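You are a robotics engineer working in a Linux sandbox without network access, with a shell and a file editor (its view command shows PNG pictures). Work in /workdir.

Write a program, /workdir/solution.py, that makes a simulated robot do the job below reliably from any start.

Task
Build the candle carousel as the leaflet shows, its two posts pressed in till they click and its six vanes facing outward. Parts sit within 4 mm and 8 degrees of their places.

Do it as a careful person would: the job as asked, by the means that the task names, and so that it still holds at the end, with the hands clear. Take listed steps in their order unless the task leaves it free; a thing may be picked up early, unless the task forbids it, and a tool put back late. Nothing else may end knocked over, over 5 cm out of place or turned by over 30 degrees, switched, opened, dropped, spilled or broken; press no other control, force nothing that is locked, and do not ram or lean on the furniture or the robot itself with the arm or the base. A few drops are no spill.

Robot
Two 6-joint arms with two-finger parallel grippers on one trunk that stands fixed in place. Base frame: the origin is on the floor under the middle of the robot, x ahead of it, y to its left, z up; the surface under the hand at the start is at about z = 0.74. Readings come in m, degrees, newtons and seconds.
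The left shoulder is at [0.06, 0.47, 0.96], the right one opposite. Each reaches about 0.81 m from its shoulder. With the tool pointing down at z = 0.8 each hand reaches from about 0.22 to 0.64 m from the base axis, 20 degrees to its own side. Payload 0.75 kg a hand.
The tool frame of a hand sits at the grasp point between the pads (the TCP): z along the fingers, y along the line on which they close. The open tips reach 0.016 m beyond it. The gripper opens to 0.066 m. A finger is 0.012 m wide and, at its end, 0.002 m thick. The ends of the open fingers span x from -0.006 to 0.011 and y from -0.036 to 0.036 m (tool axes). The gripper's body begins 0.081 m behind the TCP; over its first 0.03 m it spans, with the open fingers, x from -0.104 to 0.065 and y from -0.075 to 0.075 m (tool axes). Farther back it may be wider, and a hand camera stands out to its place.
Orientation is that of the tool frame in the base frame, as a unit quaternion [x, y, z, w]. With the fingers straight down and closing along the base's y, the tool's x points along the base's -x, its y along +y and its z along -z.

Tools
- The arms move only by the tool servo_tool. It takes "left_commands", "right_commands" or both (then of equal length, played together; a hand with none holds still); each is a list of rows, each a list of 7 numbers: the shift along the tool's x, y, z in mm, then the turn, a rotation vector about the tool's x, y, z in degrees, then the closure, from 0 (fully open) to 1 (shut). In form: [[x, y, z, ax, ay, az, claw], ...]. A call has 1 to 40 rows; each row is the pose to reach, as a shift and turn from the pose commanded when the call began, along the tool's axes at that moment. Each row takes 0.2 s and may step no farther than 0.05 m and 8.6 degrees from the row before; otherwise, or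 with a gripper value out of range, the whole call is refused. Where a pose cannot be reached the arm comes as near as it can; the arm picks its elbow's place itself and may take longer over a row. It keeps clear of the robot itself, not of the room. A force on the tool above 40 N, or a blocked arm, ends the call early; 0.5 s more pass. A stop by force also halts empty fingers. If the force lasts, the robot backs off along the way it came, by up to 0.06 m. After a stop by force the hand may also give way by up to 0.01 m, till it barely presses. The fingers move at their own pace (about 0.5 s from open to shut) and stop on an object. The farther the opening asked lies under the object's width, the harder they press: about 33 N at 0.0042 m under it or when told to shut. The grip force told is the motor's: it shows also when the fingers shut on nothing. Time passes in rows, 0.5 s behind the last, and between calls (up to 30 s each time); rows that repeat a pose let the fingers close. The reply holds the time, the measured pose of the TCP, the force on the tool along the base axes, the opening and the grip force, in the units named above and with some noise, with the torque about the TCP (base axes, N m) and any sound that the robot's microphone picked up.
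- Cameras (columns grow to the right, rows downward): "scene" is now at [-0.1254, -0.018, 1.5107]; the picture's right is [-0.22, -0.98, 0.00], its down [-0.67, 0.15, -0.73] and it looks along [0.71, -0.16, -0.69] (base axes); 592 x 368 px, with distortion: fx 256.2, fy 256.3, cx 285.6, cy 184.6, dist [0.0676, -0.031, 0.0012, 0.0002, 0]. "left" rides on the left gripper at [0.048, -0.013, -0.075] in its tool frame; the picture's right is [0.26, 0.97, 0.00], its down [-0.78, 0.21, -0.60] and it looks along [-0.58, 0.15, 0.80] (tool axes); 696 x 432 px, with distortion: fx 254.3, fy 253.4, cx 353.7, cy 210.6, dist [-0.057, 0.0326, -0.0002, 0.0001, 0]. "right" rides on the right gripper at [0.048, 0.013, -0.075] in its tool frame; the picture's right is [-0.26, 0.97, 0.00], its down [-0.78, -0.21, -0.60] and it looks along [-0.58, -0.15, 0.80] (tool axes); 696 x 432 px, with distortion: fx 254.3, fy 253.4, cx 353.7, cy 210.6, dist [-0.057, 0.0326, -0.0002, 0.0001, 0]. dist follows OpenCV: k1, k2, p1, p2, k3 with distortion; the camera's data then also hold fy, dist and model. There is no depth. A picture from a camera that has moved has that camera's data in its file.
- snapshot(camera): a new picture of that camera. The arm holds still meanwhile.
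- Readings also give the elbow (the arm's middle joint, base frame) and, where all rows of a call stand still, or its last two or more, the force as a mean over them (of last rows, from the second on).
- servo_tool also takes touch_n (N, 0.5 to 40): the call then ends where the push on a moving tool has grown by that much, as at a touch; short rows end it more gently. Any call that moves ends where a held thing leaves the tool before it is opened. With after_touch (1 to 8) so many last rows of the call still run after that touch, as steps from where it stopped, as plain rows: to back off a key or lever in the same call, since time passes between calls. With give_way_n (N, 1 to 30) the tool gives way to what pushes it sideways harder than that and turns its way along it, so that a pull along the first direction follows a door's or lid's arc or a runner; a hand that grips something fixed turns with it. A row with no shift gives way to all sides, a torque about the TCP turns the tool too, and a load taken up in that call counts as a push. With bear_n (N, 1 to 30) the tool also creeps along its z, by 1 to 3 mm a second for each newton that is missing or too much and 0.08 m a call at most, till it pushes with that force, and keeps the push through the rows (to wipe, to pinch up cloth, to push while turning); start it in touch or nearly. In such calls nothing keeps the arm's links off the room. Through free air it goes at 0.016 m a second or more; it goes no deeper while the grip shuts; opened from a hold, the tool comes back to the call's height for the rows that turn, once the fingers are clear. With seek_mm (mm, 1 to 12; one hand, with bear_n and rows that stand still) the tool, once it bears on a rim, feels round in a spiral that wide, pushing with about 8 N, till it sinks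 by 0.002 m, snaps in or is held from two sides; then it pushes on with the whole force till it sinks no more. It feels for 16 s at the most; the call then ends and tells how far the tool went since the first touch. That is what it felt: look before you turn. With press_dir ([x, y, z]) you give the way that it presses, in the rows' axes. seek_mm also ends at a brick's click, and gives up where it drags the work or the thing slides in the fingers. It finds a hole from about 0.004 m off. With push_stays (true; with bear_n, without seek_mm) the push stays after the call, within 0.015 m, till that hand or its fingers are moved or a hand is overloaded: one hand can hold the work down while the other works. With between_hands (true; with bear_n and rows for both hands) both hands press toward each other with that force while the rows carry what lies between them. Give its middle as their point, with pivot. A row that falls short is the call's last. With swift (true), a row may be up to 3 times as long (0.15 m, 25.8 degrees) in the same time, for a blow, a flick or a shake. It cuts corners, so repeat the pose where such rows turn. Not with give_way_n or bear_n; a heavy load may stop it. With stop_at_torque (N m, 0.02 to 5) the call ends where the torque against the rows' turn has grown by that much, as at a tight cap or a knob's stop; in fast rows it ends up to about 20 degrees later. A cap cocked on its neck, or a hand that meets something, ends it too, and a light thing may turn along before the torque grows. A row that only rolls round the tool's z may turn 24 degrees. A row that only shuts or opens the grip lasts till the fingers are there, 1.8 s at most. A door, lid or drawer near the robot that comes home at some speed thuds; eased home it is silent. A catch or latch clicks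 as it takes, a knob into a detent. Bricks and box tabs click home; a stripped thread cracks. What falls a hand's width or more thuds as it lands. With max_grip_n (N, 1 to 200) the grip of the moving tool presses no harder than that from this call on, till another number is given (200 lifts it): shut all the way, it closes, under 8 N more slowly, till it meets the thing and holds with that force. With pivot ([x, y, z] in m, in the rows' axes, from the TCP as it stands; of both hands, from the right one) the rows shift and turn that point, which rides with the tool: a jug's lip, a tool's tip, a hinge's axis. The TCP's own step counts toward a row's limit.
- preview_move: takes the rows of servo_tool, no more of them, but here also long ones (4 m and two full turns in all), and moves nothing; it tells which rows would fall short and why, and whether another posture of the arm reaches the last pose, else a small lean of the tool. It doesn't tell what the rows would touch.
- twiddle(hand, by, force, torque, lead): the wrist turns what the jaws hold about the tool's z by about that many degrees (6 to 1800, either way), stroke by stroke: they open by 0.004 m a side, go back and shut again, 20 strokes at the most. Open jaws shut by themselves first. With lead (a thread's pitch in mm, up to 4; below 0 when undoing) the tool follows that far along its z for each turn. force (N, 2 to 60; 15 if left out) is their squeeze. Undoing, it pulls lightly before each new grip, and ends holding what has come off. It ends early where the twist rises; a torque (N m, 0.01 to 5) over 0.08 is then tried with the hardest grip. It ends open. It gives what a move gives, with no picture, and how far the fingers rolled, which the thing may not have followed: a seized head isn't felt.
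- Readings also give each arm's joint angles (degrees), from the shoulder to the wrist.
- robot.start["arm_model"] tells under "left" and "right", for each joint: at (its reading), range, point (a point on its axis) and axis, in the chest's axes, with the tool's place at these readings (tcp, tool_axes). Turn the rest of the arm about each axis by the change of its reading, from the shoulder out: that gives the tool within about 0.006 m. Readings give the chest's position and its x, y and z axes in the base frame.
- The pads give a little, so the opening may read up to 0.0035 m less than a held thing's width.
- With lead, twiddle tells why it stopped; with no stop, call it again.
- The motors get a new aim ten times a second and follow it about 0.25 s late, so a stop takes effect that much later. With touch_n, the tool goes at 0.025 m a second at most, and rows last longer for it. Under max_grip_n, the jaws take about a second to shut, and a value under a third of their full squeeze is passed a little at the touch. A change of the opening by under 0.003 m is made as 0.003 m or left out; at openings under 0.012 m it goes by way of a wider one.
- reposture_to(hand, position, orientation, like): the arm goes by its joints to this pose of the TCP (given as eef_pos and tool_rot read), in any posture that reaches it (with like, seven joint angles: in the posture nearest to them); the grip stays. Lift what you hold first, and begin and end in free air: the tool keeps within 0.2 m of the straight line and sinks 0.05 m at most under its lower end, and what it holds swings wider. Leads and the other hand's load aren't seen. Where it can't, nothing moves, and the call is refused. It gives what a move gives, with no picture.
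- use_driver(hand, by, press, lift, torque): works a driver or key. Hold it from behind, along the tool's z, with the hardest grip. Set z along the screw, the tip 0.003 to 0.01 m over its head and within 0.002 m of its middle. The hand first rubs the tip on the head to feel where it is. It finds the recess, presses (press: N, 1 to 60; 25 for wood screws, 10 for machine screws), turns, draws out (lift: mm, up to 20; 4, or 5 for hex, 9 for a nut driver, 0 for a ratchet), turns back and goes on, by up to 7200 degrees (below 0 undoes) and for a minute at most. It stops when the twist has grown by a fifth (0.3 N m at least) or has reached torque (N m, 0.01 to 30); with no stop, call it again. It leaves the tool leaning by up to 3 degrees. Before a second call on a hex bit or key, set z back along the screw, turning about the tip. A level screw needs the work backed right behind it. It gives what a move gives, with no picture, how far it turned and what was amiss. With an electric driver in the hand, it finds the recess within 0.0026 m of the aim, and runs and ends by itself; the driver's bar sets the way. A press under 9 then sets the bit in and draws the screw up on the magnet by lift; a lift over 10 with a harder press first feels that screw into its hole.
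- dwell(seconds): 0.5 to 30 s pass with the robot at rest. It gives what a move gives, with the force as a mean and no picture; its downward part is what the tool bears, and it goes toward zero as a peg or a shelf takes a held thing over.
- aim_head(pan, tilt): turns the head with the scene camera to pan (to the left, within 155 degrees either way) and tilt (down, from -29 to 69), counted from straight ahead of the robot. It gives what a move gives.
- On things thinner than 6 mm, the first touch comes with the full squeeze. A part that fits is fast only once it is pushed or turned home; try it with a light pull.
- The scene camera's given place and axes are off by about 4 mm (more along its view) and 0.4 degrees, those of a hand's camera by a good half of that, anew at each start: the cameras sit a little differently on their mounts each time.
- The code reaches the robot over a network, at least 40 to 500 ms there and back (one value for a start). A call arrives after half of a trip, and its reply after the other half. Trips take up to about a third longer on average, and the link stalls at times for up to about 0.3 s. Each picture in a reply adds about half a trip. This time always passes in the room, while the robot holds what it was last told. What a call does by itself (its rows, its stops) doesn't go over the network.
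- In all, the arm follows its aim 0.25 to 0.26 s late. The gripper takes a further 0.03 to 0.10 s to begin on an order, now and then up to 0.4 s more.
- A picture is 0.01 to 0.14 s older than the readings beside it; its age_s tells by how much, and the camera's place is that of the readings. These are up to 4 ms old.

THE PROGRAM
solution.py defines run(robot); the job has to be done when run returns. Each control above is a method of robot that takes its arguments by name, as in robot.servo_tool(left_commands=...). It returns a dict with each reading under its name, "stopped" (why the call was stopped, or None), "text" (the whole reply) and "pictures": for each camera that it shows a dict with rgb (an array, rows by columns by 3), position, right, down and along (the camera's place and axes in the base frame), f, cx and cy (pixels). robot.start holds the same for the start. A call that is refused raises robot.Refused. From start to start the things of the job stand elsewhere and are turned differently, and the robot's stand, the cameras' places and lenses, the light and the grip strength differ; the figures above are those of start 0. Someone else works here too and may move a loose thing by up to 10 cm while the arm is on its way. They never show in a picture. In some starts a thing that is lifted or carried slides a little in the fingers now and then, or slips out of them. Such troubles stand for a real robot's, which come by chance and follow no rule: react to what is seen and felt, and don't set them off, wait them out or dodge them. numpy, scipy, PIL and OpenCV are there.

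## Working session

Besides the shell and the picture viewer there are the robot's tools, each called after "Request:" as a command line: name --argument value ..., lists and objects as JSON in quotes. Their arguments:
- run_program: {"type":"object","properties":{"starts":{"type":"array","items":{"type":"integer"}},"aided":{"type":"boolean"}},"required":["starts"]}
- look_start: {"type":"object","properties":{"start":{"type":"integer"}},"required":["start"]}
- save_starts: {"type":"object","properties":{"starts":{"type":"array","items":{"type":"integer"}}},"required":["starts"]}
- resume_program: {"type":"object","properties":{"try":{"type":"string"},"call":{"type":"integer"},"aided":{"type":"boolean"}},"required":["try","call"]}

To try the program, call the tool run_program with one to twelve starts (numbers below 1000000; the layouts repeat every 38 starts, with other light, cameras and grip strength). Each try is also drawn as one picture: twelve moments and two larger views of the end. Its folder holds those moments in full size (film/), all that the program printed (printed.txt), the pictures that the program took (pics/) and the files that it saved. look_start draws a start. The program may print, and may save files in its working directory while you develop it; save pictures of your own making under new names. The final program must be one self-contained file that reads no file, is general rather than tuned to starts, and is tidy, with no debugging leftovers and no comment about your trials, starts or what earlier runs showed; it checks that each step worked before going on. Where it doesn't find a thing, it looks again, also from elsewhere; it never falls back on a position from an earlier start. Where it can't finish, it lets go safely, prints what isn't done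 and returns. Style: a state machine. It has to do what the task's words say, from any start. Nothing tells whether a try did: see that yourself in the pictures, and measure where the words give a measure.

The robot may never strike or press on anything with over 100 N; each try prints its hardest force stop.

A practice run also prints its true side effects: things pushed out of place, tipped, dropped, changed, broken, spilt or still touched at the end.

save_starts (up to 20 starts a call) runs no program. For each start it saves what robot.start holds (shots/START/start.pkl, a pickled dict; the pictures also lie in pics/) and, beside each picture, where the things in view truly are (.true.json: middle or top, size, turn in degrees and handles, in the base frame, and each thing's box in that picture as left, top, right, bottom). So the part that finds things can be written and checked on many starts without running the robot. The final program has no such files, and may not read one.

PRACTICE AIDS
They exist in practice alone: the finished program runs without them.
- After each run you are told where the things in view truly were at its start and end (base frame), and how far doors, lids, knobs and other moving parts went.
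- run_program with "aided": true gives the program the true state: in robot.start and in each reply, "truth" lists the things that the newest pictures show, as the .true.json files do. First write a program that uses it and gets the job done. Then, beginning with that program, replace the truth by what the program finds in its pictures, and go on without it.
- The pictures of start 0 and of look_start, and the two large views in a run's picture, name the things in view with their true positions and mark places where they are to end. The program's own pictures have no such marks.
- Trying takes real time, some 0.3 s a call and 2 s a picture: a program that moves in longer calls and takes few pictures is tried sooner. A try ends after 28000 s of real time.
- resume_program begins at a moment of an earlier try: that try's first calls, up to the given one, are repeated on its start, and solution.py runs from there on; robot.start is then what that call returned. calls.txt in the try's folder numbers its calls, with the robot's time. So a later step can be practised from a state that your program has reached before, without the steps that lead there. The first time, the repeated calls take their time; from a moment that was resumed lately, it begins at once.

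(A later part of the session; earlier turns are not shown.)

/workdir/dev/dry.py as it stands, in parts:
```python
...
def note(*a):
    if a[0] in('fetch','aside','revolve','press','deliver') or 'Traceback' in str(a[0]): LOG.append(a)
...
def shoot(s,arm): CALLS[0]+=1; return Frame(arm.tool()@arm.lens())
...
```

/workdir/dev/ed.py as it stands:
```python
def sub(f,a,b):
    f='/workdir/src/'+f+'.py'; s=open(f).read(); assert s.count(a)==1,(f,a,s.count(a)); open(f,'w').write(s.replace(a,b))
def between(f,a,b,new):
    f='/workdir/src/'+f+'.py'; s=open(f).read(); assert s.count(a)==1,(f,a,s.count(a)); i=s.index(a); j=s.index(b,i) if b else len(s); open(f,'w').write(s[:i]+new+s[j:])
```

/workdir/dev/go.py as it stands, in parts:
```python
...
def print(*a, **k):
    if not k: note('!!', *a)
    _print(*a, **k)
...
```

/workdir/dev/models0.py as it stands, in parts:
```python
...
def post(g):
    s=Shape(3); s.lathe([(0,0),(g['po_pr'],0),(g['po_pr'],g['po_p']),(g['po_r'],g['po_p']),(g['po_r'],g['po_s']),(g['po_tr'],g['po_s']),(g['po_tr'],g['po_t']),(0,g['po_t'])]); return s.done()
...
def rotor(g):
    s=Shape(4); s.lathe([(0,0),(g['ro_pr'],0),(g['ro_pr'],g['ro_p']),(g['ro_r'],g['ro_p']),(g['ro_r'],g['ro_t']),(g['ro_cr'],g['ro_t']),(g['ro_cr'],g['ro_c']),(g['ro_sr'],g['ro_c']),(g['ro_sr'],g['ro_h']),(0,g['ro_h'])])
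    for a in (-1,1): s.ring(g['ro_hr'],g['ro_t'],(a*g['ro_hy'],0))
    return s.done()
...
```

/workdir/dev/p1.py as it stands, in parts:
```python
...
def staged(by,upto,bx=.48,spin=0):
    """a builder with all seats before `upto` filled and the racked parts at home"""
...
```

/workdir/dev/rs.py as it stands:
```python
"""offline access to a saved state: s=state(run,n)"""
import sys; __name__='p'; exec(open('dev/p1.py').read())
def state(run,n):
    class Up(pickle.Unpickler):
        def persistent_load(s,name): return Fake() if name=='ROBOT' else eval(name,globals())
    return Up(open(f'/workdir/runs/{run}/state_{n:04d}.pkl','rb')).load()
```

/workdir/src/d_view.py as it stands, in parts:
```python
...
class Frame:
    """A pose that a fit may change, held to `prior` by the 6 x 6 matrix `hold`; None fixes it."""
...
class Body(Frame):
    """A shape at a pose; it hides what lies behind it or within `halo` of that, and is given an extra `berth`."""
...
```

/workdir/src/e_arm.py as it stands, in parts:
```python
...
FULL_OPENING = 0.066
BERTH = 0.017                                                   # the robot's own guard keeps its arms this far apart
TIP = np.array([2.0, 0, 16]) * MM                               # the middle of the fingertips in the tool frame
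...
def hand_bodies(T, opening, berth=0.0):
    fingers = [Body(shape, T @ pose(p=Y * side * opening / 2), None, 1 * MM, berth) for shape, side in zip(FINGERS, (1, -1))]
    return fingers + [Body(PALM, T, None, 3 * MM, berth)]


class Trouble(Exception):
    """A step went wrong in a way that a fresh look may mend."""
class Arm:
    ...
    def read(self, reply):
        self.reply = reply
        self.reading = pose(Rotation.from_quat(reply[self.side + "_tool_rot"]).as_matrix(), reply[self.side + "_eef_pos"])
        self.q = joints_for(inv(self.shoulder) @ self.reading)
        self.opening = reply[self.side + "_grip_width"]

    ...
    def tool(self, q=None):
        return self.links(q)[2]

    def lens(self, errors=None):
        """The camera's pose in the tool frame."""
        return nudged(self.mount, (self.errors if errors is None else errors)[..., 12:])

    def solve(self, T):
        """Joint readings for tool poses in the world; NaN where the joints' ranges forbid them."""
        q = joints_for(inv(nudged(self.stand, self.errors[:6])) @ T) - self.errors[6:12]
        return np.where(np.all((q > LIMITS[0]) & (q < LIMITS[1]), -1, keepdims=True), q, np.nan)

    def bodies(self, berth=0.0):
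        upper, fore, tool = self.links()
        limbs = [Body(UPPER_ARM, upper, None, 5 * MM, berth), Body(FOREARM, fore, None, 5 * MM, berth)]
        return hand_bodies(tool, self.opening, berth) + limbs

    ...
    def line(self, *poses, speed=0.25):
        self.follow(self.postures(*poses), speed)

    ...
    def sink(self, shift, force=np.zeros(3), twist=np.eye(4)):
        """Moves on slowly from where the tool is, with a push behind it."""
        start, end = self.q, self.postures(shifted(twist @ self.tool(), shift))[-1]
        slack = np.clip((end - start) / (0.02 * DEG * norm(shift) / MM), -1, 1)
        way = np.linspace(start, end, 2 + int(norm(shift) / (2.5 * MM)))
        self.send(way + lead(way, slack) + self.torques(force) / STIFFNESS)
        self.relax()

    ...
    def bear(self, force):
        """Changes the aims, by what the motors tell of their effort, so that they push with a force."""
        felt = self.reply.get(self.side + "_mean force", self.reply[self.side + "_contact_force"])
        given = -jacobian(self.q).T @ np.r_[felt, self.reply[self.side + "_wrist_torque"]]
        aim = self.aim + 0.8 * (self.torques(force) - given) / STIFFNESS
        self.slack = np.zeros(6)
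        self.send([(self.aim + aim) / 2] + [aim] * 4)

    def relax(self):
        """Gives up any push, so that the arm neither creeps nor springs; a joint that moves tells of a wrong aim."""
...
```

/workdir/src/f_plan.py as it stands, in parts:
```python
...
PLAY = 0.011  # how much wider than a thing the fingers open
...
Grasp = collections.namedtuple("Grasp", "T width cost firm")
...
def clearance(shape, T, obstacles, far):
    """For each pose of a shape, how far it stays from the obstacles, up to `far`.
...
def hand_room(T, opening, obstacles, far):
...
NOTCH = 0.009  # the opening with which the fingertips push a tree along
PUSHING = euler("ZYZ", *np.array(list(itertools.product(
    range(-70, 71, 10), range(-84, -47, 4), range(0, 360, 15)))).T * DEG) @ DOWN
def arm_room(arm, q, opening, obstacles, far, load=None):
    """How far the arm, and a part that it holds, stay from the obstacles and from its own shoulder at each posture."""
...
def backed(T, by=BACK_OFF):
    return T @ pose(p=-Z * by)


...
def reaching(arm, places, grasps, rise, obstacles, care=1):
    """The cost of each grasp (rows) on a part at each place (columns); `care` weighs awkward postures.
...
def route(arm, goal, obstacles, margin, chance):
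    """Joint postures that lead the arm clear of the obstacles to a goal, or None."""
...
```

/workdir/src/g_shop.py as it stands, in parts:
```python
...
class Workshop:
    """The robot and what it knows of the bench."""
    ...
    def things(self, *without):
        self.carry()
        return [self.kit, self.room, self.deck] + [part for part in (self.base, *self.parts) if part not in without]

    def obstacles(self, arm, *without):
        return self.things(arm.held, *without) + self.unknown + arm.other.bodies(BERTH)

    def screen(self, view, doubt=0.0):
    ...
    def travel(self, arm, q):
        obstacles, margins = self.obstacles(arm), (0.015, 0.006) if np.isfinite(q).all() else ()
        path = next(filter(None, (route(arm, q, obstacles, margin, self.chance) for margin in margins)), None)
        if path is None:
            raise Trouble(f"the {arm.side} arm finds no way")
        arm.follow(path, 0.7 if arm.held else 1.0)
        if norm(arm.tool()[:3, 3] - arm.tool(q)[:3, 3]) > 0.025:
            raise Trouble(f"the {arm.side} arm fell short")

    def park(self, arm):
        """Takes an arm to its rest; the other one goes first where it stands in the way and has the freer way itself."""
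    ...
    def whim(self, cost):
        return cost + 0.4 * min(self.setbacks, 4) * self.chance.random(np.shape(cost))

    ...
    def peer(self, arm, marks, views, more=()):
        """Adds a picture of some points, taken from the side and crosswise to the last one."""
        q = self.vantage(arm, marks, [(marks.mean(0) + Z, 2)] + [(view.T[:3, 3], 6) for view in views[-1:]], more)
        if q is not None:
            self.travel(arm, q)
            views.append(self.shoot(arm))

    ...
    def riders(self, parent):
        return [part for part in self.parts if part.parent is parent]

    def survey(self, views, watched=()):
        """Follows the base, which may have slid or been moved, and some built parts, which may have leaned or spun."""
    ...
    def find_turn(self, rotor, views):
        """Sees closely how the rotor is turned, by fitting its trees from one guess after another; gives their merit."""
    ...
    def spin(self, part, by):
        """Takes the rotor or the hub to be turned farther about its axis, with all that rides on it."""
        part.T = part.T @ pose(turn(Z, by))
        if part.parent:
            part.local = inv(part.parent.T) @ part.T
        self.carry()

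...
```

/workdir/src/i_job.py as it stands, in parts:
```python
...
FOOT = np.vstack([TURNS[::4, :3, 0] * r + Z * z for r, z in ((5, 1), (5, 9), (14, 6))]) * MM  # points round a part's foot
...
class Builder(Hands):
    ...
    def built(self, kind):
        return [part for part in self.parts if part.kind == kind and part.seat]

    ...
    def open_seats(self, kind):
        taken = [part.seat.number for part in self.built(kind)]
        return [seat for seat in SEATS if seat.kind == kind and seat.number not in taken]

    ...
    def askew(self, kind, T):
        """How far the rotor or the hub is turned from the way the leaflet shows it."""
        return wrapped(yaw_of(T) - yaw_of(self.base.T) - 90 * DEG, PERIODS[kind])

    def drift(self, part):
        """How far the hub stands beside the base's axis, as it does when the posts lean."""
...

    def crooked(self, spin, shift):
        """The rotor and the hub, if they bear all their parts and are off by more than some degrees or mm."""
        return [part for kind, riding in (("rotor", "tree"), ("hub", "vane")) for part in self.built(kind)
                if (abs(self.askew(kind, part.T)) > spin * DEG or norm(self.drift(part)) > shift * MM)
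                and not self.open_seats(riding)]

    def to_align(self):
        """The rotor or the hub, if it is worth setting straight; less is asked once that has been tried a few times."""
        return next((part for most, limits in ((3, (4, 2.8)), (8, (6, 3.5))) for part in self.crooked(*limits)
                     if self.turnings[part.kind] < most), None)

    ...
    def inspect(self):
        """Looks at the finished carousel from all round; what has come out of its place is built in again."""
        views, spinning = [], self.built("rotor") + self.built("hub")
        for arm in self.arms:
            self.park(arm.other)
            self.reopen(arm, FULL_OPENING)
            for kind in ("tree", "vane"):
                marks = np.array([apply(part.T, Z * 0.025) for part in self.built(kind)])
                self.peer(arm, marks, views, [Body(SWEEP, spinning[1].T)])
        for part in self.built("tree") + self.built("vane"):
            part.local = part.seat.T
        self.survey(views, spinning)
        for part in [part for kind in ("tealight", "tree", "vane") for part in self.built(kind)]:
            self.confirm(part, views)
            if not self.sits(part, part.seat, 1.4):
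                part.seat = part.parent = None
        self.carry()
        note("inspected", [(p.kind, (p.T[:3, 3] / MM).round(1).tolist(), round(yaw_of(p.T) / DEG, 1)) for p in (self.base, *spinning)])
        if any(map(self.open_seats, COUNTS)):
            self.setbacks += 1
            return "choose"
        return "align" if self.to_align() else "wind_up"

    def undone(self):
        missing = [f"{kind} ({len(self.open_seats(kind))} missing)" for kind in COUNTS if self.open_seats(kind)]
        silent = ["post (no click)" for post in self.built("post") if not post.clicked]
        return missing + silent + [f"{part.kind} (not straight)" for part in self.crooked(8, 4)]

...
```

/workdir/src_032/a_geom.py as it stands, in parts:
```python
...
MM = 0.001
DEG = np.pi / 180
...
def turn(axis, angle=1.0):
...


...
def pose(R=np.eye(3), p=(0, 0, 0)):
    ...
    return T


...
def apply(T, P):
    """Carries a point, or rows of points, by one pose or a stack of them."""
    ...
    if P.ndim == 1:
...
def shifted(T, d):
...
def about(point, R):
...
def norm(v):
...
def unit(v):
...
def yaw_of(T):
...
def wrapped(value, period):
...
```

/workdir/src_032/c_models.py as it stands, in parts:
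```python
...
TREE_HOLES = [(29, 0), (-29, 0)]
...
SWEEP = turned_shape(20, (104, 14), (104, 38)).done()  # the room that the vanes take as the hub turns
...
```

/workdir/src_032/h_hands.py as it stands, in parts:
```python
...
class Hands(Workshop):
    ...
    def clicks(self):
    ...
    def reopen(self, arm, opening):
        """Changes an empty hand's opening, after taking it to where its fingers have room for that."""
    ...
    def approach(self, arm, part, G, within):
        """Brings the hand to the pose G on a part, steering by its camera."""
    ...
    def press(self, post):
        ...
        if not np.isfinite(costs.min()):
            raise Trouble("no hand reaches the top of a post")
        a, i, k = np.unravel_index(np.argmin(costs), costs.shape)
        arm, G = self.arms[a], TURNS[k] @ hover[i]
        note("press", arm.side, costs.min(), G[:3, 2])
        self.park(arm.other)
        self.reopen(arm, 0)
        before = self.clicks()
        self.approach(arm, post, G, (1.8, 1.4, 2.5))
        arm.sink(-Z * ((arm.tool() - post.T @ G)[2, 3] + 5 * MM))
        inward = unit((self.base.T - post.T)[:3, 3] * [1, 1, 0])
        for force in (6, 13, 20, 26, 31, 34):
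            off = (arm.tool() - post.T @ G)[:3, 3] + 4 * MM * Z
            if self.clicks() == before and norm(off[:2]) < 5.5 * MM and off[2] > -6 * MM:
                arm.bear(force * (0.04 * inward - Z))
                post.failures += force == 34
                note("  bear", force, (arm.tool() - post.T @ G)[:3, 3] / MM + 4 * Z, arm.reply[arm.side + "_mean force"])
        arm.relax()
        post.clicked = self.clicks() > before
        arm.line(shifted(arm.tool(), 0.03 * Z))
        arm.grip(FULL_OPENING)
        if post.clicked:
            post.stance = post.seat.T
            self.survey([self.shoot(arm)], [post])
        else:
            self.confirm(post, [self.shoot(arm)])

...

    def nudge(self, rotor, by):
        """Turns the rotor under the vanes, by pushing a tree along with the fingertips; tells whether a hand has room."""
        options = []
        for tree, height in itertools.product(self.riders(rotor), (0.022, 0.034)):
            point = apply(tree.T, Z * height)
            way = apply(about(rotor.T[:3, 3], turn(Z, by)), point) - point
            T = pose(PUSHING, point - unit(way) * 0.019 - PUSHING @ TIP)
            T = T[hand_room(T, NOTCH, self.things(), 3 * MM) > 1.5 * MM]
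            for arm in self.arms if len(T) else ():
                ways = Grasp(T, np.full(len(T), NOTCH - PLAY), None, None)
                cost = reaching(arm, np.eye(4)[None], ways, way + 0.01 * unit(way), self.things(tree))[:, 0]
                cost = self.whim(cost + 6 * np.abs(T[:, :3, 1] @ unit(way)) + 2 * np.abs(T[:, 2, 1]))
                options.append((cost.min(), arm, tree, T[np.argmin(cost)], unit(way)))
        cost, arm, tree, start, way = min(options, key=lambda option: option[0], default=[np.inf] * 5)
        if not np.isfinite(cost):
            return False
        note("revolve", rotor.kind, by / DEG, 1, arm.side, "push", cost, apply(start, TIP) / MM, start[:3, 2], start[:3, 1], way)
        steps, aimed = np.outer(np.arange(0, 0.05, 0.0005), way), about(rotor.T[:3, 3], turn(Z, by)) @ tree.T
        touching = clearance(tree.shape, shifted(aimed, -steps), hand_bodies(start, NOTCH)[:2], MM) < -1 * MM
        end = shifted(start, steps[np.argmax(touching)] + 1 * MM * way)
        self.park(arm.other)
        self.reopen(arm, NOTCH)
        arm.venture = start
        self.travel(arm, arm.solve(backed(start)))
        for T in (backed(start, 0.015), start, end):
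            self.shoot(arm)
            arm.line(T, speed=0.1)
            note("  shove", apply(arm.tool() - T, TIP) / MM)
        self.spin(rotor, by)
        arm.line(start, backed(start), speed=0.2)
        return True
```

```bash
cd /workdir; cat > /tmp/e.py <<'E'
exec(open('/workdir/dev/ed.py').read())
between('h_hands','''    def nudge(self, rotor, by):''',None,'''    def nudge(self, rotor, by):
        """Turns the rotor under the vanes, by pushing a tree along with the fingertips; tells whether a hand has room.

        A tree gives way the more, the higher up it is pushed.
        """
        options, wanted = [], about(rotor.T[:3, 3], turn(Z, by))
        for tree, height in itertools.product(self.riders(rotor), (0.015, 0.022, 0.027, 0.034)):
            point = apply(tree.T, Z * height)
            way = apply(wanted, point) - point
            T = pose(PUSHING, point - unit(way) * 0.02 - PUSHING @ TIP)
            T = T[hand_room(T, NOTCH, self.things(), 3 * MM) > 1.5 * MM]
            for arm in self.arms if len(T) else ():
                ways = Grasp(T, np.full(len(T), NOTCH - PLAY), None, None)
                cost = reaching(arm, np.eye(4)[None], ways, way + 0.014 * unit(way), self.things(tree))[:, 0]
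                cost = self.whim(cost + 6 * np.abs(T[:, :3, 1] @ unit(way)) + 2 * np.abs(T[:, 2, 1]) + (height / 0.022) ** 4)
                options.append((cost.min(), arm, tree, T[np.argmin(cost)], unit(way)))
        cost, arm, tree, start, way = min(options, key=lambda option: option[0], default=[np.inf] * 5)
        if not np.isfinite(cost):
            return False
        note("revolve", rotor.kind, by / DEG, 1, arm.side, "push", cost, apply(start, TIP) / MM, start[:3, 2], start[:3, 1], way)
        steps, aim = np.outer(np.arange(0, 0.05, 0.0005), way), yaw_of(rotor.T) + by
        touching = clearance(tree.shape, shifted(wanted @ tree.T, -steps), hand_bodies(start, NOTCH)[:2], MM) < -0.5 * MM
        end = shifted(start, steps[np.argmax(touching)])
        self.park(arm.other)
        self.reopen(arm, NOTCH)
        arm.venture = start
        self.travel(arm, arm.solve(backed(start)))
        for T in (backed(start, 0.015), start):
            self.shoot(arm)
            arm.line(T, speed=0.1)
        for _ in range(4):
            arm.line(end, speed=0.1)
            note("  shove", apply(arm.tool() - end, TIP) / MM)
            arm.line(start, speed=0.15)
            seen = self.find_turn(rotor, [self.shoot(arm)]) > 0.7
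            short = wrapped(aim - yaw_of(rotor.T), np.pi) * np.sign(by)
            end = shifted(end, way * min(short * TREE_HOLES[0][0], 3.5) * MM)
            if not seen or short < 2 * DEG or hand_room(end[None], NOTCH, self.things(tree), 2 * MM) < 1 * MM:
                break
        arm.line(backed(start), speed=0.2)
        return True
''')
sub('i_job','''        views, spinning = [], self.built("rotor") + self.built("hub")
        for arm in self.arms:
            self.park(arm.other)
            self.reopen(arm, FULL_OPENING)
            for kind in ("tree", "vane"):
                marks = np.array([apply(part.T, Z * 0.025) for part in self.built(kind)])
                self.peer(arm, marks, views, [Body(SWEEP, spinning[1].T)])
        for part in self.built("tree") + self.built("vane"):
            part.local = part.seat.T
        self.survey(views, spinning)
''','''        views, (rotor,), (hub,) = [], self.built("rotor"), self.built("hub")
        for arm in self.arms:
            self.park(arm.other)
            self.reopen(arm, FULL_OPENING)
            for kind in ("vane", "tree", "tree"):
                marks = np.vstack([apply(part.T, FOOT[:12] + Z * 0.02) for part in self.built(kind)])
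                self.peer(arm, marks, views, [Body(SWEEP, hub.T)])
        for vane in self.built("vane"):
            vane.local = vane.seat.T
        self.survey(views, [hub])
        self.find_turn(rotor, views)
''')
sub('i_job','(self.base, *spinning)','(self.base, rotor, hub)')
E
python /tmp/e.py; cat dev/dry.py | cut -c1-220 | head -50
```

```text
"""dry.py RUN N [x y]: the state machine from a saved state with a perfect robot and no pictures; optionally moves a tealight"""
exec(open('dev/rs.py').read())
import traceback
LOG=[]
def note(*a):
    if a[0] in('fetch','aside','revolve','press','deliver') or 'Traceback' in str(a[0]): LOG.append(a)
def checkpoint(s):
    for a in LOG:
        if a[0]=='fetch': print('\n%s %s %.1f'%(a[1],a[2][0],a[3]),np.rint(a[5]).astype(int),a[7].round(1),end=' ')
        elif a[0]=='deliver': print('d%.1f/%.1f'%a[1:3],end=' ')
        elif a[0]=='revolve': print('rev %d*%s %s %s %.1f'%(a[2],a[3],a[4][0],a[5],a[6]),end=' ')
        elif a[0]=='press': print('press %.1f'%a[2],end=' ')
        else: print(*a,end=' ')
    LOG.clear(); sys.stdout.flush()
    if s.setbacks>5: s.state=None
CALLS=[0]
class Fake(Fake):
    def dwell(s,**k): pass
def send(arm,goals):
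    q=arm.q
    for aim in goals:
        for _ in range(3): q=np.clip(q,aim-lead(q,1),aim-lead(q,-1))
    arm.aim=np.array(goals[-1]); arm.q=q; CALLS[0]+=1
def grip(arm,opening,force=200):
    arm.claw=float(np.clip(1-opening/FULL_OPENING,0,1)); arm.opening=opening; CALLS[0]+=1
    if opening==0 and S.state not in('click','align'): arm.opening=S.w-.001
def bear(arm,force): arm.clicks+=norm(force)>15; arm.reply={arm.side+'_mean force':0}
Arm.send,Arm.grip,Arm.bear=send,grip,bear; Arm.relax=lambda arm:None
_close=Hands.close_on
def close_on(s,arm,part,G,width,*a): s.w=width; return _close(s,arm,part,G,width,*a)
Hands.close_on=close_on
def refit(s,parts,*a,**k):
    for p in parts: p.prior=p.T
    return [(1,100)]*len(parts)
def shoot(s,arm): CALLS[0]+=1; return Frame(arm.tool()@arm.lens())
Workshop.shoot=shoot; Workshop.refit=refit; Workshop.find_spin=lambda *a:None; Workshop.feel=lambda s,*a:(s.carry(),1)[1]
def push_home(s,arm,look,home,within): arm.line(home()@inv(arm.held.grasp)); return 0
Hands.push_home=push_home
def confirm(s,part,*a):
    if s.state=='set_down': print('laid',(apply(part.T,part.shape.middle)/MM).round(),part.T[:3,2].round(1),end=' ')
Hands.confirm=confirm
def upgraded(old):
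    s=Builder(Fake()); s.deck.T=old.deck.T; s.unknown=[]; s.kit.shape=BENCH; s.located=True
    for a,b in zip(s.arms,old.arms): a.stand,a.errors,a.doubt,a.q,a.opening=b.stand,b.errors,b.doubt,b.q,b.opening; a.aim=a.q
    for p in old.parts:
        p=Part(p.kind,p.T)
        if p.kind=='tree' and p.T[2,2]>.9: p.T[2,3]=.009
        if s.has_room(p,False): s.parts.append(p)
    return s
if sys.argv[0].endswith('dry.py'):
```

```bash
cd /workdir; cat > /tmp/t.py <<'E'
exec(open('dev/dry.py').read().split("if sys.argv[0]")[0])
def note(*a):
    if a[0]=='revolve': print('   ',a[4],'c%.1f'%a[6],a[7].round(),a[8].round(1),end='')
for by in eval(sys.argv[1]):
    for off in (-40,-8,6,20):
        S=staged(by,17); S.state='align'; r=S.built('rotor')[0]; S.spin(r,off*DEG); t=time.time()
        def find_turn(s,rotor,views): s.spin(rotor,-s.askew('rotor',rotor.T)); return 1
        Workshop.find_turn=find_turn
        print(by,off,end='')
        try: ok=S.nudge(r,np.clip(-off,-35,35)*DEG)
        except Trouble as e: ok=e
        print(' ',ok,'%.0fs'%(time.time()-t))
    V=[]
    Workshop.shoot=lambda s,arm:(V.append(arm.tool()@arm.lens()),Frame(V[-1]))[1]
    S=staged(by,17); S.state='inspect'; S.inspect()
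    print('views',[(int(np.degrees(np.arctan2(T[1,3],T[0,3]))),int(norm(T[:2,3])/MM),int(T[2,3]/MM)) for T in V])
E
(OMP_NUM_THREADS=1 python /tmp/t.py "(-.158,-.058)" > /tmp/a.txt 2>&1 &  OMP_NUM_THREADS=1 python /tmp/t.py "(-.008,.042)" > /tmp/b.txt 2>&1; wait); cat /tmp/a.txt /tmp/b.txt | cut -c1-200
```

```text
-0.158 -40    right c4.3 [-37. -15.  37.] [ 0.8 -0.1 -0.6]  True 11s
-0.158 -8    right c5.7 [-24. -27.  44.] [ 0.8 -0.4 -0.4]  True 11s
-0.158 6    right c3.9 [-23.  28.  44.] [ 0.8 -0.3 -0.5]  True 10s
-0.158 20    right c3.9 [-30.  24.  44.] [ 0.8 -0.3 -0.5]  True 14s
views [(125, 144, 234), (163, 193, 87), (73, 246, 122), (165, 121, 268), (-53, 245, 122), (-174, 274, 223)]
-0.058 -40    right c3.8 [-37. -15.  37.] [ 0.8 -0.1 -0.6]  True 13s
-0.058 -8    right c5.3 [-24. -27.  44.] [ 0.9  0.2 -0.5]  True 11s
-0.058 6    right c3.8 [-23.  28.  44.] [ 0.8 -0.3 -0.5]  True 13s
-0.058 20    right c3.8 [-30.  24.  44.] [ 0.8 -0.3 -0.5]  True 13s
views [(125, 122, 269), (-177, 250, 108), (73, 246, 122), (154, 121, 268), (-53, 245, 122), (-163, 192, 87)]
-0.008 -40    right c3.7 [-37. -15.  37.] [ 0.8 -0.1 -0.6]  True 12s
-0.008 -8    right c5.0 [-24. -27.  44.] [ 0.9  0.2 -0.5]  True 10s
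-0.008 6    left c4.7 [-23.  28.  44.] [ 0.8 -0.3 -0.5]  True 12s
-0.008 20    right c4.2 [-30.  24.  44.] [ 0.9 -0.2 -0.4]  True 13s
views [(134, 122, 268), (-177, 250, 108), (73, 246, 122), (175, 143, 234), (-73, 245, 122), (-163, 192, 87)]
0.042 -40    right c3.7 [-37. -15.  37.] [ 0.8  0.  -0.6]  True 13s
0.042 -8    left c4.4 [-24. -27.  44.] [ 0.8  0.3 -0.5]  True 13s
0.042 6    left c4.5 [-23.  28.  44.] [ 0.8  0.4 -0.4]  True 14s
0.042 20    left c4.5 [-30.  24.  37.] [ 0.8  0.  -0.6]  True 14s
views [(134, 122, 268), (-156, 193, 87), (117, 250, 107), (-165, 121, 268), (-73, 245, 122), (-163, 192, 87)]
```

```bash
cd /workdir; grep -n "obstacles(" src/*.py | grep self.obstacles | cut -c1-120; cat > /tmp/e.py <<'E'
exec(open('/workdir/dev/ed.py').read())
sub('g_shop','''    def obstacles(self, arm, *without):
        return self.things(arm.held, *without) + self.unknown + arm.other.bodies(BERTH)
''','''    def obstacles(self, arm, berth=BERTH):
        return self.things(arm.held) + self.unknown + arm.other.bodies(berth)
''')
sub('g_shop','''        obstacles, margins = self.obstacles(arm), (0.015, 0.006) if np.isfinite(q).all() else ()
        path = next(filter(None, (route(arm, q, obstacles, margin, self.chance) for margin in margins)), None)
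        if path is None:
''','''        if not np.isfinite(q).all():
            raise Trouble(f"the {arm.side} arm does not reach so far")
        apart = arm_room(arm, np.array([arm.q, q]), arm.opening, arm.other.bodies(), 0.04).min()
        obstacles = self.obstacles(arm, np.clip(apart - 0.01, 0, BERTH))
        path = route(arm, q, obstacles, 0.015, self.chance) or route(arm, q, self.obstacles(arm, 0), 0.006, self.chance)
        if path is None:
''')
sub('h_hands','''        self.approach(arm, post, G, (1.8, 1.4, 2.5))
        arm.sink(-Z * ((arm.tool() - post.T @ G)[2, 3] + 5 * MM))
        inward = unit((self.base.T - post.T)[:3, 3] * [1, 1, 0])
        for force in (6, 13, 20, 26, 31, 34):
            off = (arm.tool() - post.T @ G)[:3, 3] + 4 * MM * Z
            if self.clicks() == before and norm(off[:2]) < 5.5 * MM and off[2] > -6 * MM:
                arm.bear(force * (0.04 * inward - Z))
                post.failures += force == 34
                note("  bear", force, (arm.tool() - post.T @ G)[:3, 3] / MM + 4 * Z, arm.reply[arm.side + "_mean force"])
        arm.relax()
        post.clicked = self.clicks() > before
''','''        self.approach(arm, post, G, (1.8, 1.4, 2.5))
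        inward = unit((self.base.T - post.T)[:3, 3] * [1, 1, 0])
        try:
            arm.sink(-Z * ((arm.tool() - post.T @ G)[2, 3] + 5 * MM))
            for force in (6, 13, 20, 26, 31, 34):
                off = (arm.tool() - post.T @ G)[:3, 3] + 4 * MM * Z
                if self.clicks() == before and norm(off[:2]) < 5.5 * MM and off[2] > -6 * MM:
                    arm.bear(force * (0.04 * inward - Z))
                    post.failures += force == 34
                    note("  bear", force, (arm.tool() - post.T @ G)[:3, 3] / MM + 4 * Z, arm.reply[arm.side + "_mean force"])
            arm.relax()
        finally:
            post.clicked = self.clicks() > before
            post.stance = post.seat.T if post.clicked else None
''')
sub('h_hands','''            post.stance = post.seat.T
            self.survey''','''            self.survey''')
sub('i_job','''    def crooked(self, spin, shift):
        """The rotor and the hub, if they bear all their parts and are off by more than some degrees or mm."""
        return [part for kind, riding in (("rotor", "tree"), ("hub", "vane")) for part in self.built(kind)
                if (abs(self.askew(kind, part.T)) > spin * DEG or norm(self.drift(part)) > shift * MM)
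                and not self.open_seats(riding)]
''','''    def crooked(self, spin, shift):
        """The rotor and the hub, if they bear all their parts and a turn or a shift puts those off by so many mm."""
        return [part for kind, riding, radius in (("rotor", "tree", 29), ("hub", "vane", 60)) for part in self.built(kind)
                if (abs(self.askew(kind, part.T)) * radius > spin or norm(self.drift(part)) > shift * MM)
                and not self.open_seats(riding)]
''')
sub('i_job','((3, (4, 2.8)), (8, (6, 3.5)))','((3, (2, 2.8)), (8, (3, 3.5)))')
sub('i_job','self.crooked(8, 4)','self.crooked(4, 4)')
E
python /tmp/e.py; cat src/a_geom.py | head -30; sed -n 1,66p src/c_models.py
```

```text
src/g_shop.py:108:        obstacles, margins = self.obstacles(arm), (0.015, 0.006) if np.isfinite(q).all() else ()
src/g_shop.py:146:        few, obstacles = np.argsort(cost)[:1000], self.obstacles(arm) + list(more)
src/g_shop.py:175:        q = q[arm_room(arm, q, arm.opening, self.obstacles(arm), margin + 0.01, arm.held) > margin]
src/h_hands.py:122:        if arm_room(arm, arm.q[None], arm.opening, self.obstacles(arm), 0.015, arm.held)[0] > 0.014:
src/h_hands.py:130:        room[on] = arm_room(arm, q[on], arm.opening, self.obstacles(arm), 0.015, arm.held)
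import collections
import contextlib
import functools
import itertools

import cv2
import numpy as np
from scipy.spatial import ConvexHull
from scipy.spatial.transform import Rotation

# ----------------------------------------------------------------------------- poses

MM = 0.001
DEG = np.pi / 180
X, Y, Z = np.eye(3)
DOWN = np.diag([-1.0, 1.0, -1.0])


def turn(axis, angle=1.0):
    vector = np.multiply.outer(angle, axis)
    return Rotation.from_rotvec(vector.reshape(-1, 3)).as_matrix().reshape(*vector.shape, 3)


def turn_of(R):
    return Rotation.from_matrix(R.reshape(-1, 3, 3)).as_rotvec().reshape(R.shape[:-1])


def euler(order, *angles):
    return functools.reduce(np.matmul, (turn(np.eye(3)["XYZ".index(k)], a) for k, a in zip(order, angles)))

# ----------------------------------------------------------------------------- the kit
# The world frame lies on the mat under the middle of the base, x toward the leaflet. Sizes in mm.

MAT_HEIGHT = 0.749
MAT = (-200, 359, -350, 350)
MAT_THICK = 9
BASE_TOP = 17
RECESSES = [(x, y) for x in (58.15, -58.15) for y in (40.7, -40.7)]
POST_HOLES = [(0, 72), (0, -72)]
TREE_HOLES = [(29, 0), (-29, 0)]
DISC_TOP = 25.6
VANE_RING = 33
HUB_TOP = 15.2
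BLADE = turn(X, 27.8 * DEG)
BLADE_HEIGHT = 26


COUNTS = dict(tealight=4, post=2, rotor=1, tree=2, bridge=1, hub=1, vane=6)
PERIODS = dict(rotor=180 * DEG, hub=60 * DEG)  # the parts that spin, and the turns after which they look the same
RACKED = {  # where the racks hold parts: x, y, z and the turn in degrees
    "post": [(100, 320, 4, 0), (100, 270, 4, 0)],
    "tree": [(100, 215, 9, 0), (100, 165, 9, 0)],
    "rotor": [(-5, 290, 0, 0)],
    "bridge": [(110, -225, 12, 0)],
    "vane": [(x, y, 0.5, spin) for x in (-140, -25) for y in (-150, -215, -280) for spin in (0, 90, 180, 270)],
}


def base_shape():
    s = turned_shape(5, (96.3, 0), (96.3, BASE_TOP))
    for radius, holes in ((20.2, RECESSES), (3.9, POST_HOLES), (2.9, [(0, 0)])):
        for at in holes:
            s.ring(radius, BASE_TOP, at)
    return s


def bench_shape(s):
    """Adds the racks, the mat and the leaflet to a shape."""
    for x in (-140, -25):
        s.box(x - 12.1, x + 12.1, -305, -125, 0, 15.6)
        for y in (-150, -215, -280):
            s.square(7.2, 15.6, (x, y))
    s.box(84.1, 116.3, 140, 345, 0, 15.5)
    s.box(-35, 25, 250, 330, 0, 17.6)
    for y in (-175, -275):
        s.box(90.3, 130, y - 5.9, y + 5.9, 0, 11.6)
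    s.step = 10
    s.box(*MAT, -MAT_THICK, 0)
    s.box(0, 3, -210, 210, 0, 300, R=turn(Y, 30 * DEG), p=(156.9, 0, 5.5))
    return s.done()


def corners(x0, x1, y0, y1, *heights):
    return list(itertools.product((x0, x1), (y0, y1), heights))


def blocks(*solids):
    s = Shape(50)
    for solid in solids:
        s.solid(solid)
    return s.done()


def turned_shape(step, *profile, sharp=26):
    s = Shape(step)
    s.lathe([(0, profile[0][1]), *profile, (0, profile[-1][1])], sharp)
```

```bash
cd /workdir; ls; wc -l src/*; cat dev/build.py | head -60; cat dev/cfg.py; cat dev/dry2.py | head -120
```

```text
dev
dump.py
dump2.py
pics
runs
shots
solution.py
src
src_027
src_029
src_031
src_032
start0
    95 src/a_geom.py
   152 src/b_shape.py
   170 src/c_models.py
   219 src/d_view.py
   181 src/dd_find.py
   252 src/e_arm.py
   217 src/f_plan.py
   356 src/g_shop.py
   462 src/h_hands.py
   522 src/i_job.py
  2626 total
import sys,glob
s=''.join(open(f).read().rstrip('\n')+'\n\n\n' for f in sorted(glob.glob('/workdir/src/[a-z]*_*.py'))).rstrip('\n')+'\n'
for a in sys.argv[1:]: s+='\n\n'+open(f'/workdir/dev/{a}.py').read()
open('/workdir/solution.py','w').write(s); compile(s,'s','exec'); print(len(s.splitlines()),'lines')
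FROM = None
def PREP(shop): pass
def STOP(shop): return shop.setbacks > 9
"""dry2.py RUN N: goes on dry from a saved state as it is"""
exec(open('dev/dry.py').read().split("if sys.argv[0]")[0])
S=state(sys.argv[1],int(sys.argv[2])); t=time.time()
for p in S.parts+[S.base]: p.stance=None
S.setbacks=0; S.state='choose'; S.run(); print('calls',CALLS,'cpu %.0f'%(time.time()-t))
```

```bash
cd /workdir; cp -r src src_033; grep -n "note(\|checkpoint\|\bU\b\|self\.slid\|base_merit\|traceback\|before" src/* | cut -c1-200; cat dev/go.py; cat dev/dry.py | head -80; head -30 src/a_geom.py
```

```text
src/d_view.py:150:        before, size, after = slope[:, :-2], slope[:, 1:-1], slope[:, 2:]
src/d_view.py:151:        place = steps[2:-2] + np.clip(0.5 * (after - before) / np.maximum(2 * size - before - after, 1e-6), -1, 1)
src/d_view.py:152:        sure = size ** 2 / (size ** 2 + 0.1 ** 2) * (size >= before) * (size > after)
src/dd_find.py:174:    """The first of the guessed poses that differ from all before them."""
src/e_arm.py:242:            before, idle = self.q, self.q + lead(self.q, 0)
src/e_arm.py:245:            moved = np.abs(self.q - before) > 0.35 * DEG
src/e_arm.py:246:            self.aim = np.where(moved, self.q + lead(self.q, 0.7 * np.sign(self.q - before)), self.aim)
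src/g_shop.py:232:                    note("    admit", part.kind, merit, part.T[:3, 3] / MM, part.T[:3, 2])
src/g_shop.py:273:        self.base_merit = round(merit, 2), int(count)
src/g_shop.py:280:            note("  base sought", merit, better, count, gap(self.base.T, near) / U)
src/g_shop.py:322:        note("  turn", yaw_of(rotor.T) / DEG, merit, len(fits))
src/h_hands.py:53:        note(f"  sees {part.kind}", gap(part.T, part.prior) / U, "%.2f %d" % (merit, count))
src/h_hands.py:70:                note("  at 12", gap(inv(goal()) @ arm.tool(), pose(p=-0.012 * Z))[:3] / MM)
src/h_hands.py:78:            note("  at 0", off / MM)
src/h_hands.py:93:        note("  closed", arm.opening, gap(arm.tool(), part.T @ G) / U)
src/h_hands.py:164:        before = arm.held.grasp
src/h_hands.py:166:        if self.state != "build_in": note("  holds %.2f" % merit, arm.opening, apply(inv(arm.held.grasp), TIP) / MM, inv(arm.held.grasp)[:3, 2])
src/h_hands.py:167:        self.slid = (gap(arm.held.grasp, before) / U).round(1), round(merit, 2)
src/h_hands.py:197:        note("meet", cost[few[0]], T[few[0], :3, 3] / MM, q[0, few[0]] / DEG, q[2, few[0]] / DEG)
src/h_hands.py:250:        note(f"  rests", gap(part.T, part.prior) / U, "%.2f %d" % (merit, count), part.T[:3, 3] / MM, part.T[:3, 2] / DEG, "base", self.base_merit, gap(self.base.T, np.eye(4)) / U)
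src/h_hands.py:264:        """Sees from two sides how the rotor leans, before the part in the other hand comes down and hides its spindle."""
src/h_hands.py:272:        note("  lean", rotor.T[:2, 2] / DEG, [(view.T[:3, 3] / MM).round().tolist() for view in views])
src/h_hands.py:280:        self.slid += ((gap(self.base.T, np.eye(4)) / U)[[0, 1, 5]].round(1), *(np.r_[part.T[:2, 2], yaw_of(part.T)].round(3) / DEG for part in watched))
src/h_hands.py:283:        """Pecks till the held part has gone in, with a look from above the hole before each try.
src/h_hands.py:302:            note("  above", np.r_[off()[1][:2], off()[0]] / MM, *self.slid)
src/h_hands.py:309:                note("  peck", 0, 3.5, np.r_[off()[1][:2], off()[0]] / MM)
src/h_hands.py:316:            note("  peck", 0, -3.5, np.r_[aside[:2], level] / MM, *self.slid)
src/h_hands.py:322:                    note("    coax", np.r_[aside[:2], level] / MM, *self.slid)
src/h_hands.py:340:            note("  push", (part.T[:3, 3] - home()[:3, 3]) / MM, gap(part.T, home())[3:] / DEG, *self.slid)
src/h_hands.py:356:        note("press", arm.side, costs.min(), G[:3, 2])
src/h_hands.py:359:        before = self.clicks()
src/h_hands.py:366:                if self.clicks() == before and norm(off[:2]) < 5.5 * MM and off[2] > -6 * MM:
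src/h_hands.py:369:                    note("  bear", force, (arm.tool() - post.T @ G)[:3, 3] / MM + 4 * Z, arm.reply[arm.side + "_mean force"])
src/h_hands.py:372:            post.clicked = self.clicks() > before
src/h_hands.py:411:        note("revolve", parent.kind, by / DEG, share, arm.side, parent.kind, cost, apply(G, TIP) / MM, (parent.T @ G)[:3, 2])
src/h_hands.py:420:        note("  turned", turned / DEG, yaw_of(parent.T) / DEG)
src/h_hands.py:441:        note("revolve", rotor.kind, by / DEG, 1, arm.side, "push", cost, apply(start, TIP) / MM, start[:3, 2], start[:3, 1], way)
src/h_hands.py:454:            note("  shove", apply(arm.tool() - end, TIP) / MM)
src/i_job.py:92:        if norm(off[:3]) < 0.02: note("  seated", part.kind, off / U * leeway)
src/i_job.py:110:            note("    engaged", by / DEG)
src/i_job.py:243:        note([(p.kind, np.rint(p.T[:3, 3] / MM).tolist()) for p in self.parts])
src/i_job.py:262:                note("  found", self.parts[-1].T[:3, 3] / MM, self.parts[-1].T[:3, 2], lost.T[:3, 3] / MM)
src/i_job.py:277:        note("fetch", self.kind, self.arms[best.arm].side, best.cost, best.part.T[:3, 3] / MM, apply(best.G, TIP) / MM, best.G[:3, 2], (best.part.T @ best.G)[:3, 2])
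src/i_job.py:304:        note("aside", best.part.kind, self.arms[best.arm].side, best.cost, best.part.T[:3, 3] / MM, apply(best.G, TIP) / MM, best.G[:3, 2])
src/i_job.py:323:        note("fetch", self.kind, how[0].side, cost, how[1].T[:3, 3] / MM, apply(how[2], TIP) / MM, how[2][:3, 2], (how[1].T @ how[2])[:3, 2], "ASKEW", gap(inv(how[2]) @ how[4][0], np.
src/i_job.py:344:        note("deliver", direct.min(), passed.min())
src/i_job.py:453:        note("inspected", [(p.kind, (p.T[:3, 3] / MM).round(1).tolist(), round(yaw_of(p.T) / DEG, 1)) for p in (self.base, rotor, hub)])
src/i_job.py:514:                if not isinstance(trouble, Trouble): note(traceback.format_exc())
src/i_job.py:522:            checkpoint(self)
def note(*a):
    with open('notes.txt', 'a') as f: print(*[f'{x:.3f}' if isinstance(x, float) else x for x in a], file=f)
_print = print
def print(*a, **k):
    if not k: note('!!', *a)
    _print(*a, **k)
def checkpoint(shop):
    dump(shop); note(f'== {shop.state} n={shop.robot.n} t={shop.robot.t} cpu={time.process_time():.0f}')
    if STOP(shop): shop.state = None
def run(robot):
    try:
        robot = Spy(robot); shop = restore(robot, *FROM) if FROM else Builder(robot)
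        if FROM: PREP(shop)
        shop.run()
    except Exception: traceback.print_exc(file=__import__('sys').stdout)
    finish(robot); note('peak MB', __import__('resource').getrusage(0).ru_maxrss // 1024)
"""dry.py RUN N [x y]: the state machine from a saved state with a perfect robot and no pictures; optionally moves a tealight"""
exec(open('dev/rs.py').read())
import traceback
LOG=[]
def note(*a):
    if a[0] in('fetch','aside','revolve','press','deliver') or 'Traceback' in str(a[0]): LOG.append(a)
def checkpoint(s):
    for a in LOG:
        if a[0]=='fetch': print('\n%s %s %.1f'%(a[1],a[2][0],a[3]),np.rint(a[5]).astype(int),a[7].round(1),end=' ')
        elif a[0]=='deliver': print('d%.1f/%.1f'%a[1:3],end=' ')
        elif a[0]=='revolve': print('rev %d*%s %s %s %.1f'%(a[2],a[3],a[4][0],a[5],a[6]),end=' ')
        elif a[0]=='press': print('press %.1f'%a[2],end=' ')
        else: print(*a,end=' ')
    LOG.clear(); sys.stdout.flush()
    if s.setbacks>5: s.state=None
CALLS=[0]
class Fake(Fake):
    def dwell(s,**k): pass
def send(arm,goals):
    q=arm.q
    for aim in goals:
        for _ in range(3): q=np.clip(q,aim-lead(q,1),aim-lead(q,-1))
    arm.aim=np.array(goals[-1]); arm.q=q; CALLS[0]+=1
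def grip(arm,opening,force=200):
    arm.claw=float(np.clip(1-opening/FULL_OPENING,0,1)); arm.opening=opening; CALLS[0]+=1
    if opening==0 and S.state not in('click','align'): arm.opening=S.w-.001
def bear(arm,force): arm.clicks+=norm(force)>15; arm.reply={arm.side+'_mean force':0}
Arm.send,Arm.grip,Arm.bear=send,grip,bear; Arm.relax=lambda arm:None
_close=Hands.close_on
def close_on(s,arm,part,G,width,*a): s.w=width; return _close(s,arm,part,G,width,*a)
Hands.close_on=close_on
def refit(s,parts,*a,**k):
    for p in parts: p.prior=p.T
    return [(1,100)]*len(parts)
def shoot(s,arm): CALLS[0]+=1; return Frame(arm.tool()@arm.lens())
Workshop.shoot=shoot; Workshop.refit=refit; Workshop.find_spin=lambda *a:None; Workshop.feel=lambda s,*a:(s.carry(),1)[1]
def push_home(s,arm,look,home,within): arm.line(home()@inv(arm.held.grasp)); return 0
Hands.push_home=push_home
def confirm(s,part,*a):
    if s.state=='set_down': print('laid',(apply(part.T,part.shape.middle)/MM).round(),part.T[:3,2].round(1),end=' ')
Hands.confirm=confirm
def upgraded(old):
    s=Builder(Fake()); s.deck.T=old.deck.T; s.unknown=[]; s.kit.shape=BENCH; s.located=True
    for a,b in zip(s.arms,old.arms): a.stand,a.errors,a.doubt,a.q,a.opening=b.stand,b.errors,b.doubt,b.q,b.opening; a.aim=a.q
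    for p in old.parts:
        p=Part(p.kind,p.T)
        if p.kind=='tree' and p.T[2,2]>.9: p.T[2,3]=.009
        if s.has_room(p,False): s.parts.append(p)
    return s
if sys.argv[0].endswith('dry.py'):
    S=upgraded(state(sys.argv[1],int(sys.argv[2]))); t=time.time()
    if len(sys.argv)>3:
        S.loose('tealight')[-1].T=pose(p=(float(sys.argv[3])*MM,float(sys.argv[4])*MM,0))
    def take_stock(s): s.setbacks=9; print('\nmissing',s.kind); return 'choose'
    Builder.take_stock=take_stock
    S.run(); pickle.dump([(p.kind,p.T) for p in S.parts],open('/tmp/dry.pkl','wb')); print('calls',CALLS,'cpu %.0f'%(time.time()-t))
import collections
import contextlib
import functools
import itertools

import cv2
import numpy as np
from scipy.spatial import ConvexHull
from scipy.spatial.transform import Rotation

# ----------------------------------------------------------------------------- poses

MM = 0.001
DEG = np.pi / 180
X, Y, Z = np.eye(3)
DOWN = np.diag([-1.0, 1.0, -1.0])


def turn(axis, angle=1.0):
    vector = np.multiply.outer(angle, axis)
    return Rotation.from_rotvec(vector.reshape(-1, 3)).as_matrix().reshape(*vector.shape, 3)


def turn_of(R):
    return Rotation.from_matrix(R.reshape(-1, 3, 3)).as_rotvec().reshape(R.shape[:-1])


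def euler(order, *angles):
    return functools.reduce(np.matmul, (turn(np.eye(3)["XYZ".index(k)], a) for k, a in zip(order, angles)))
```

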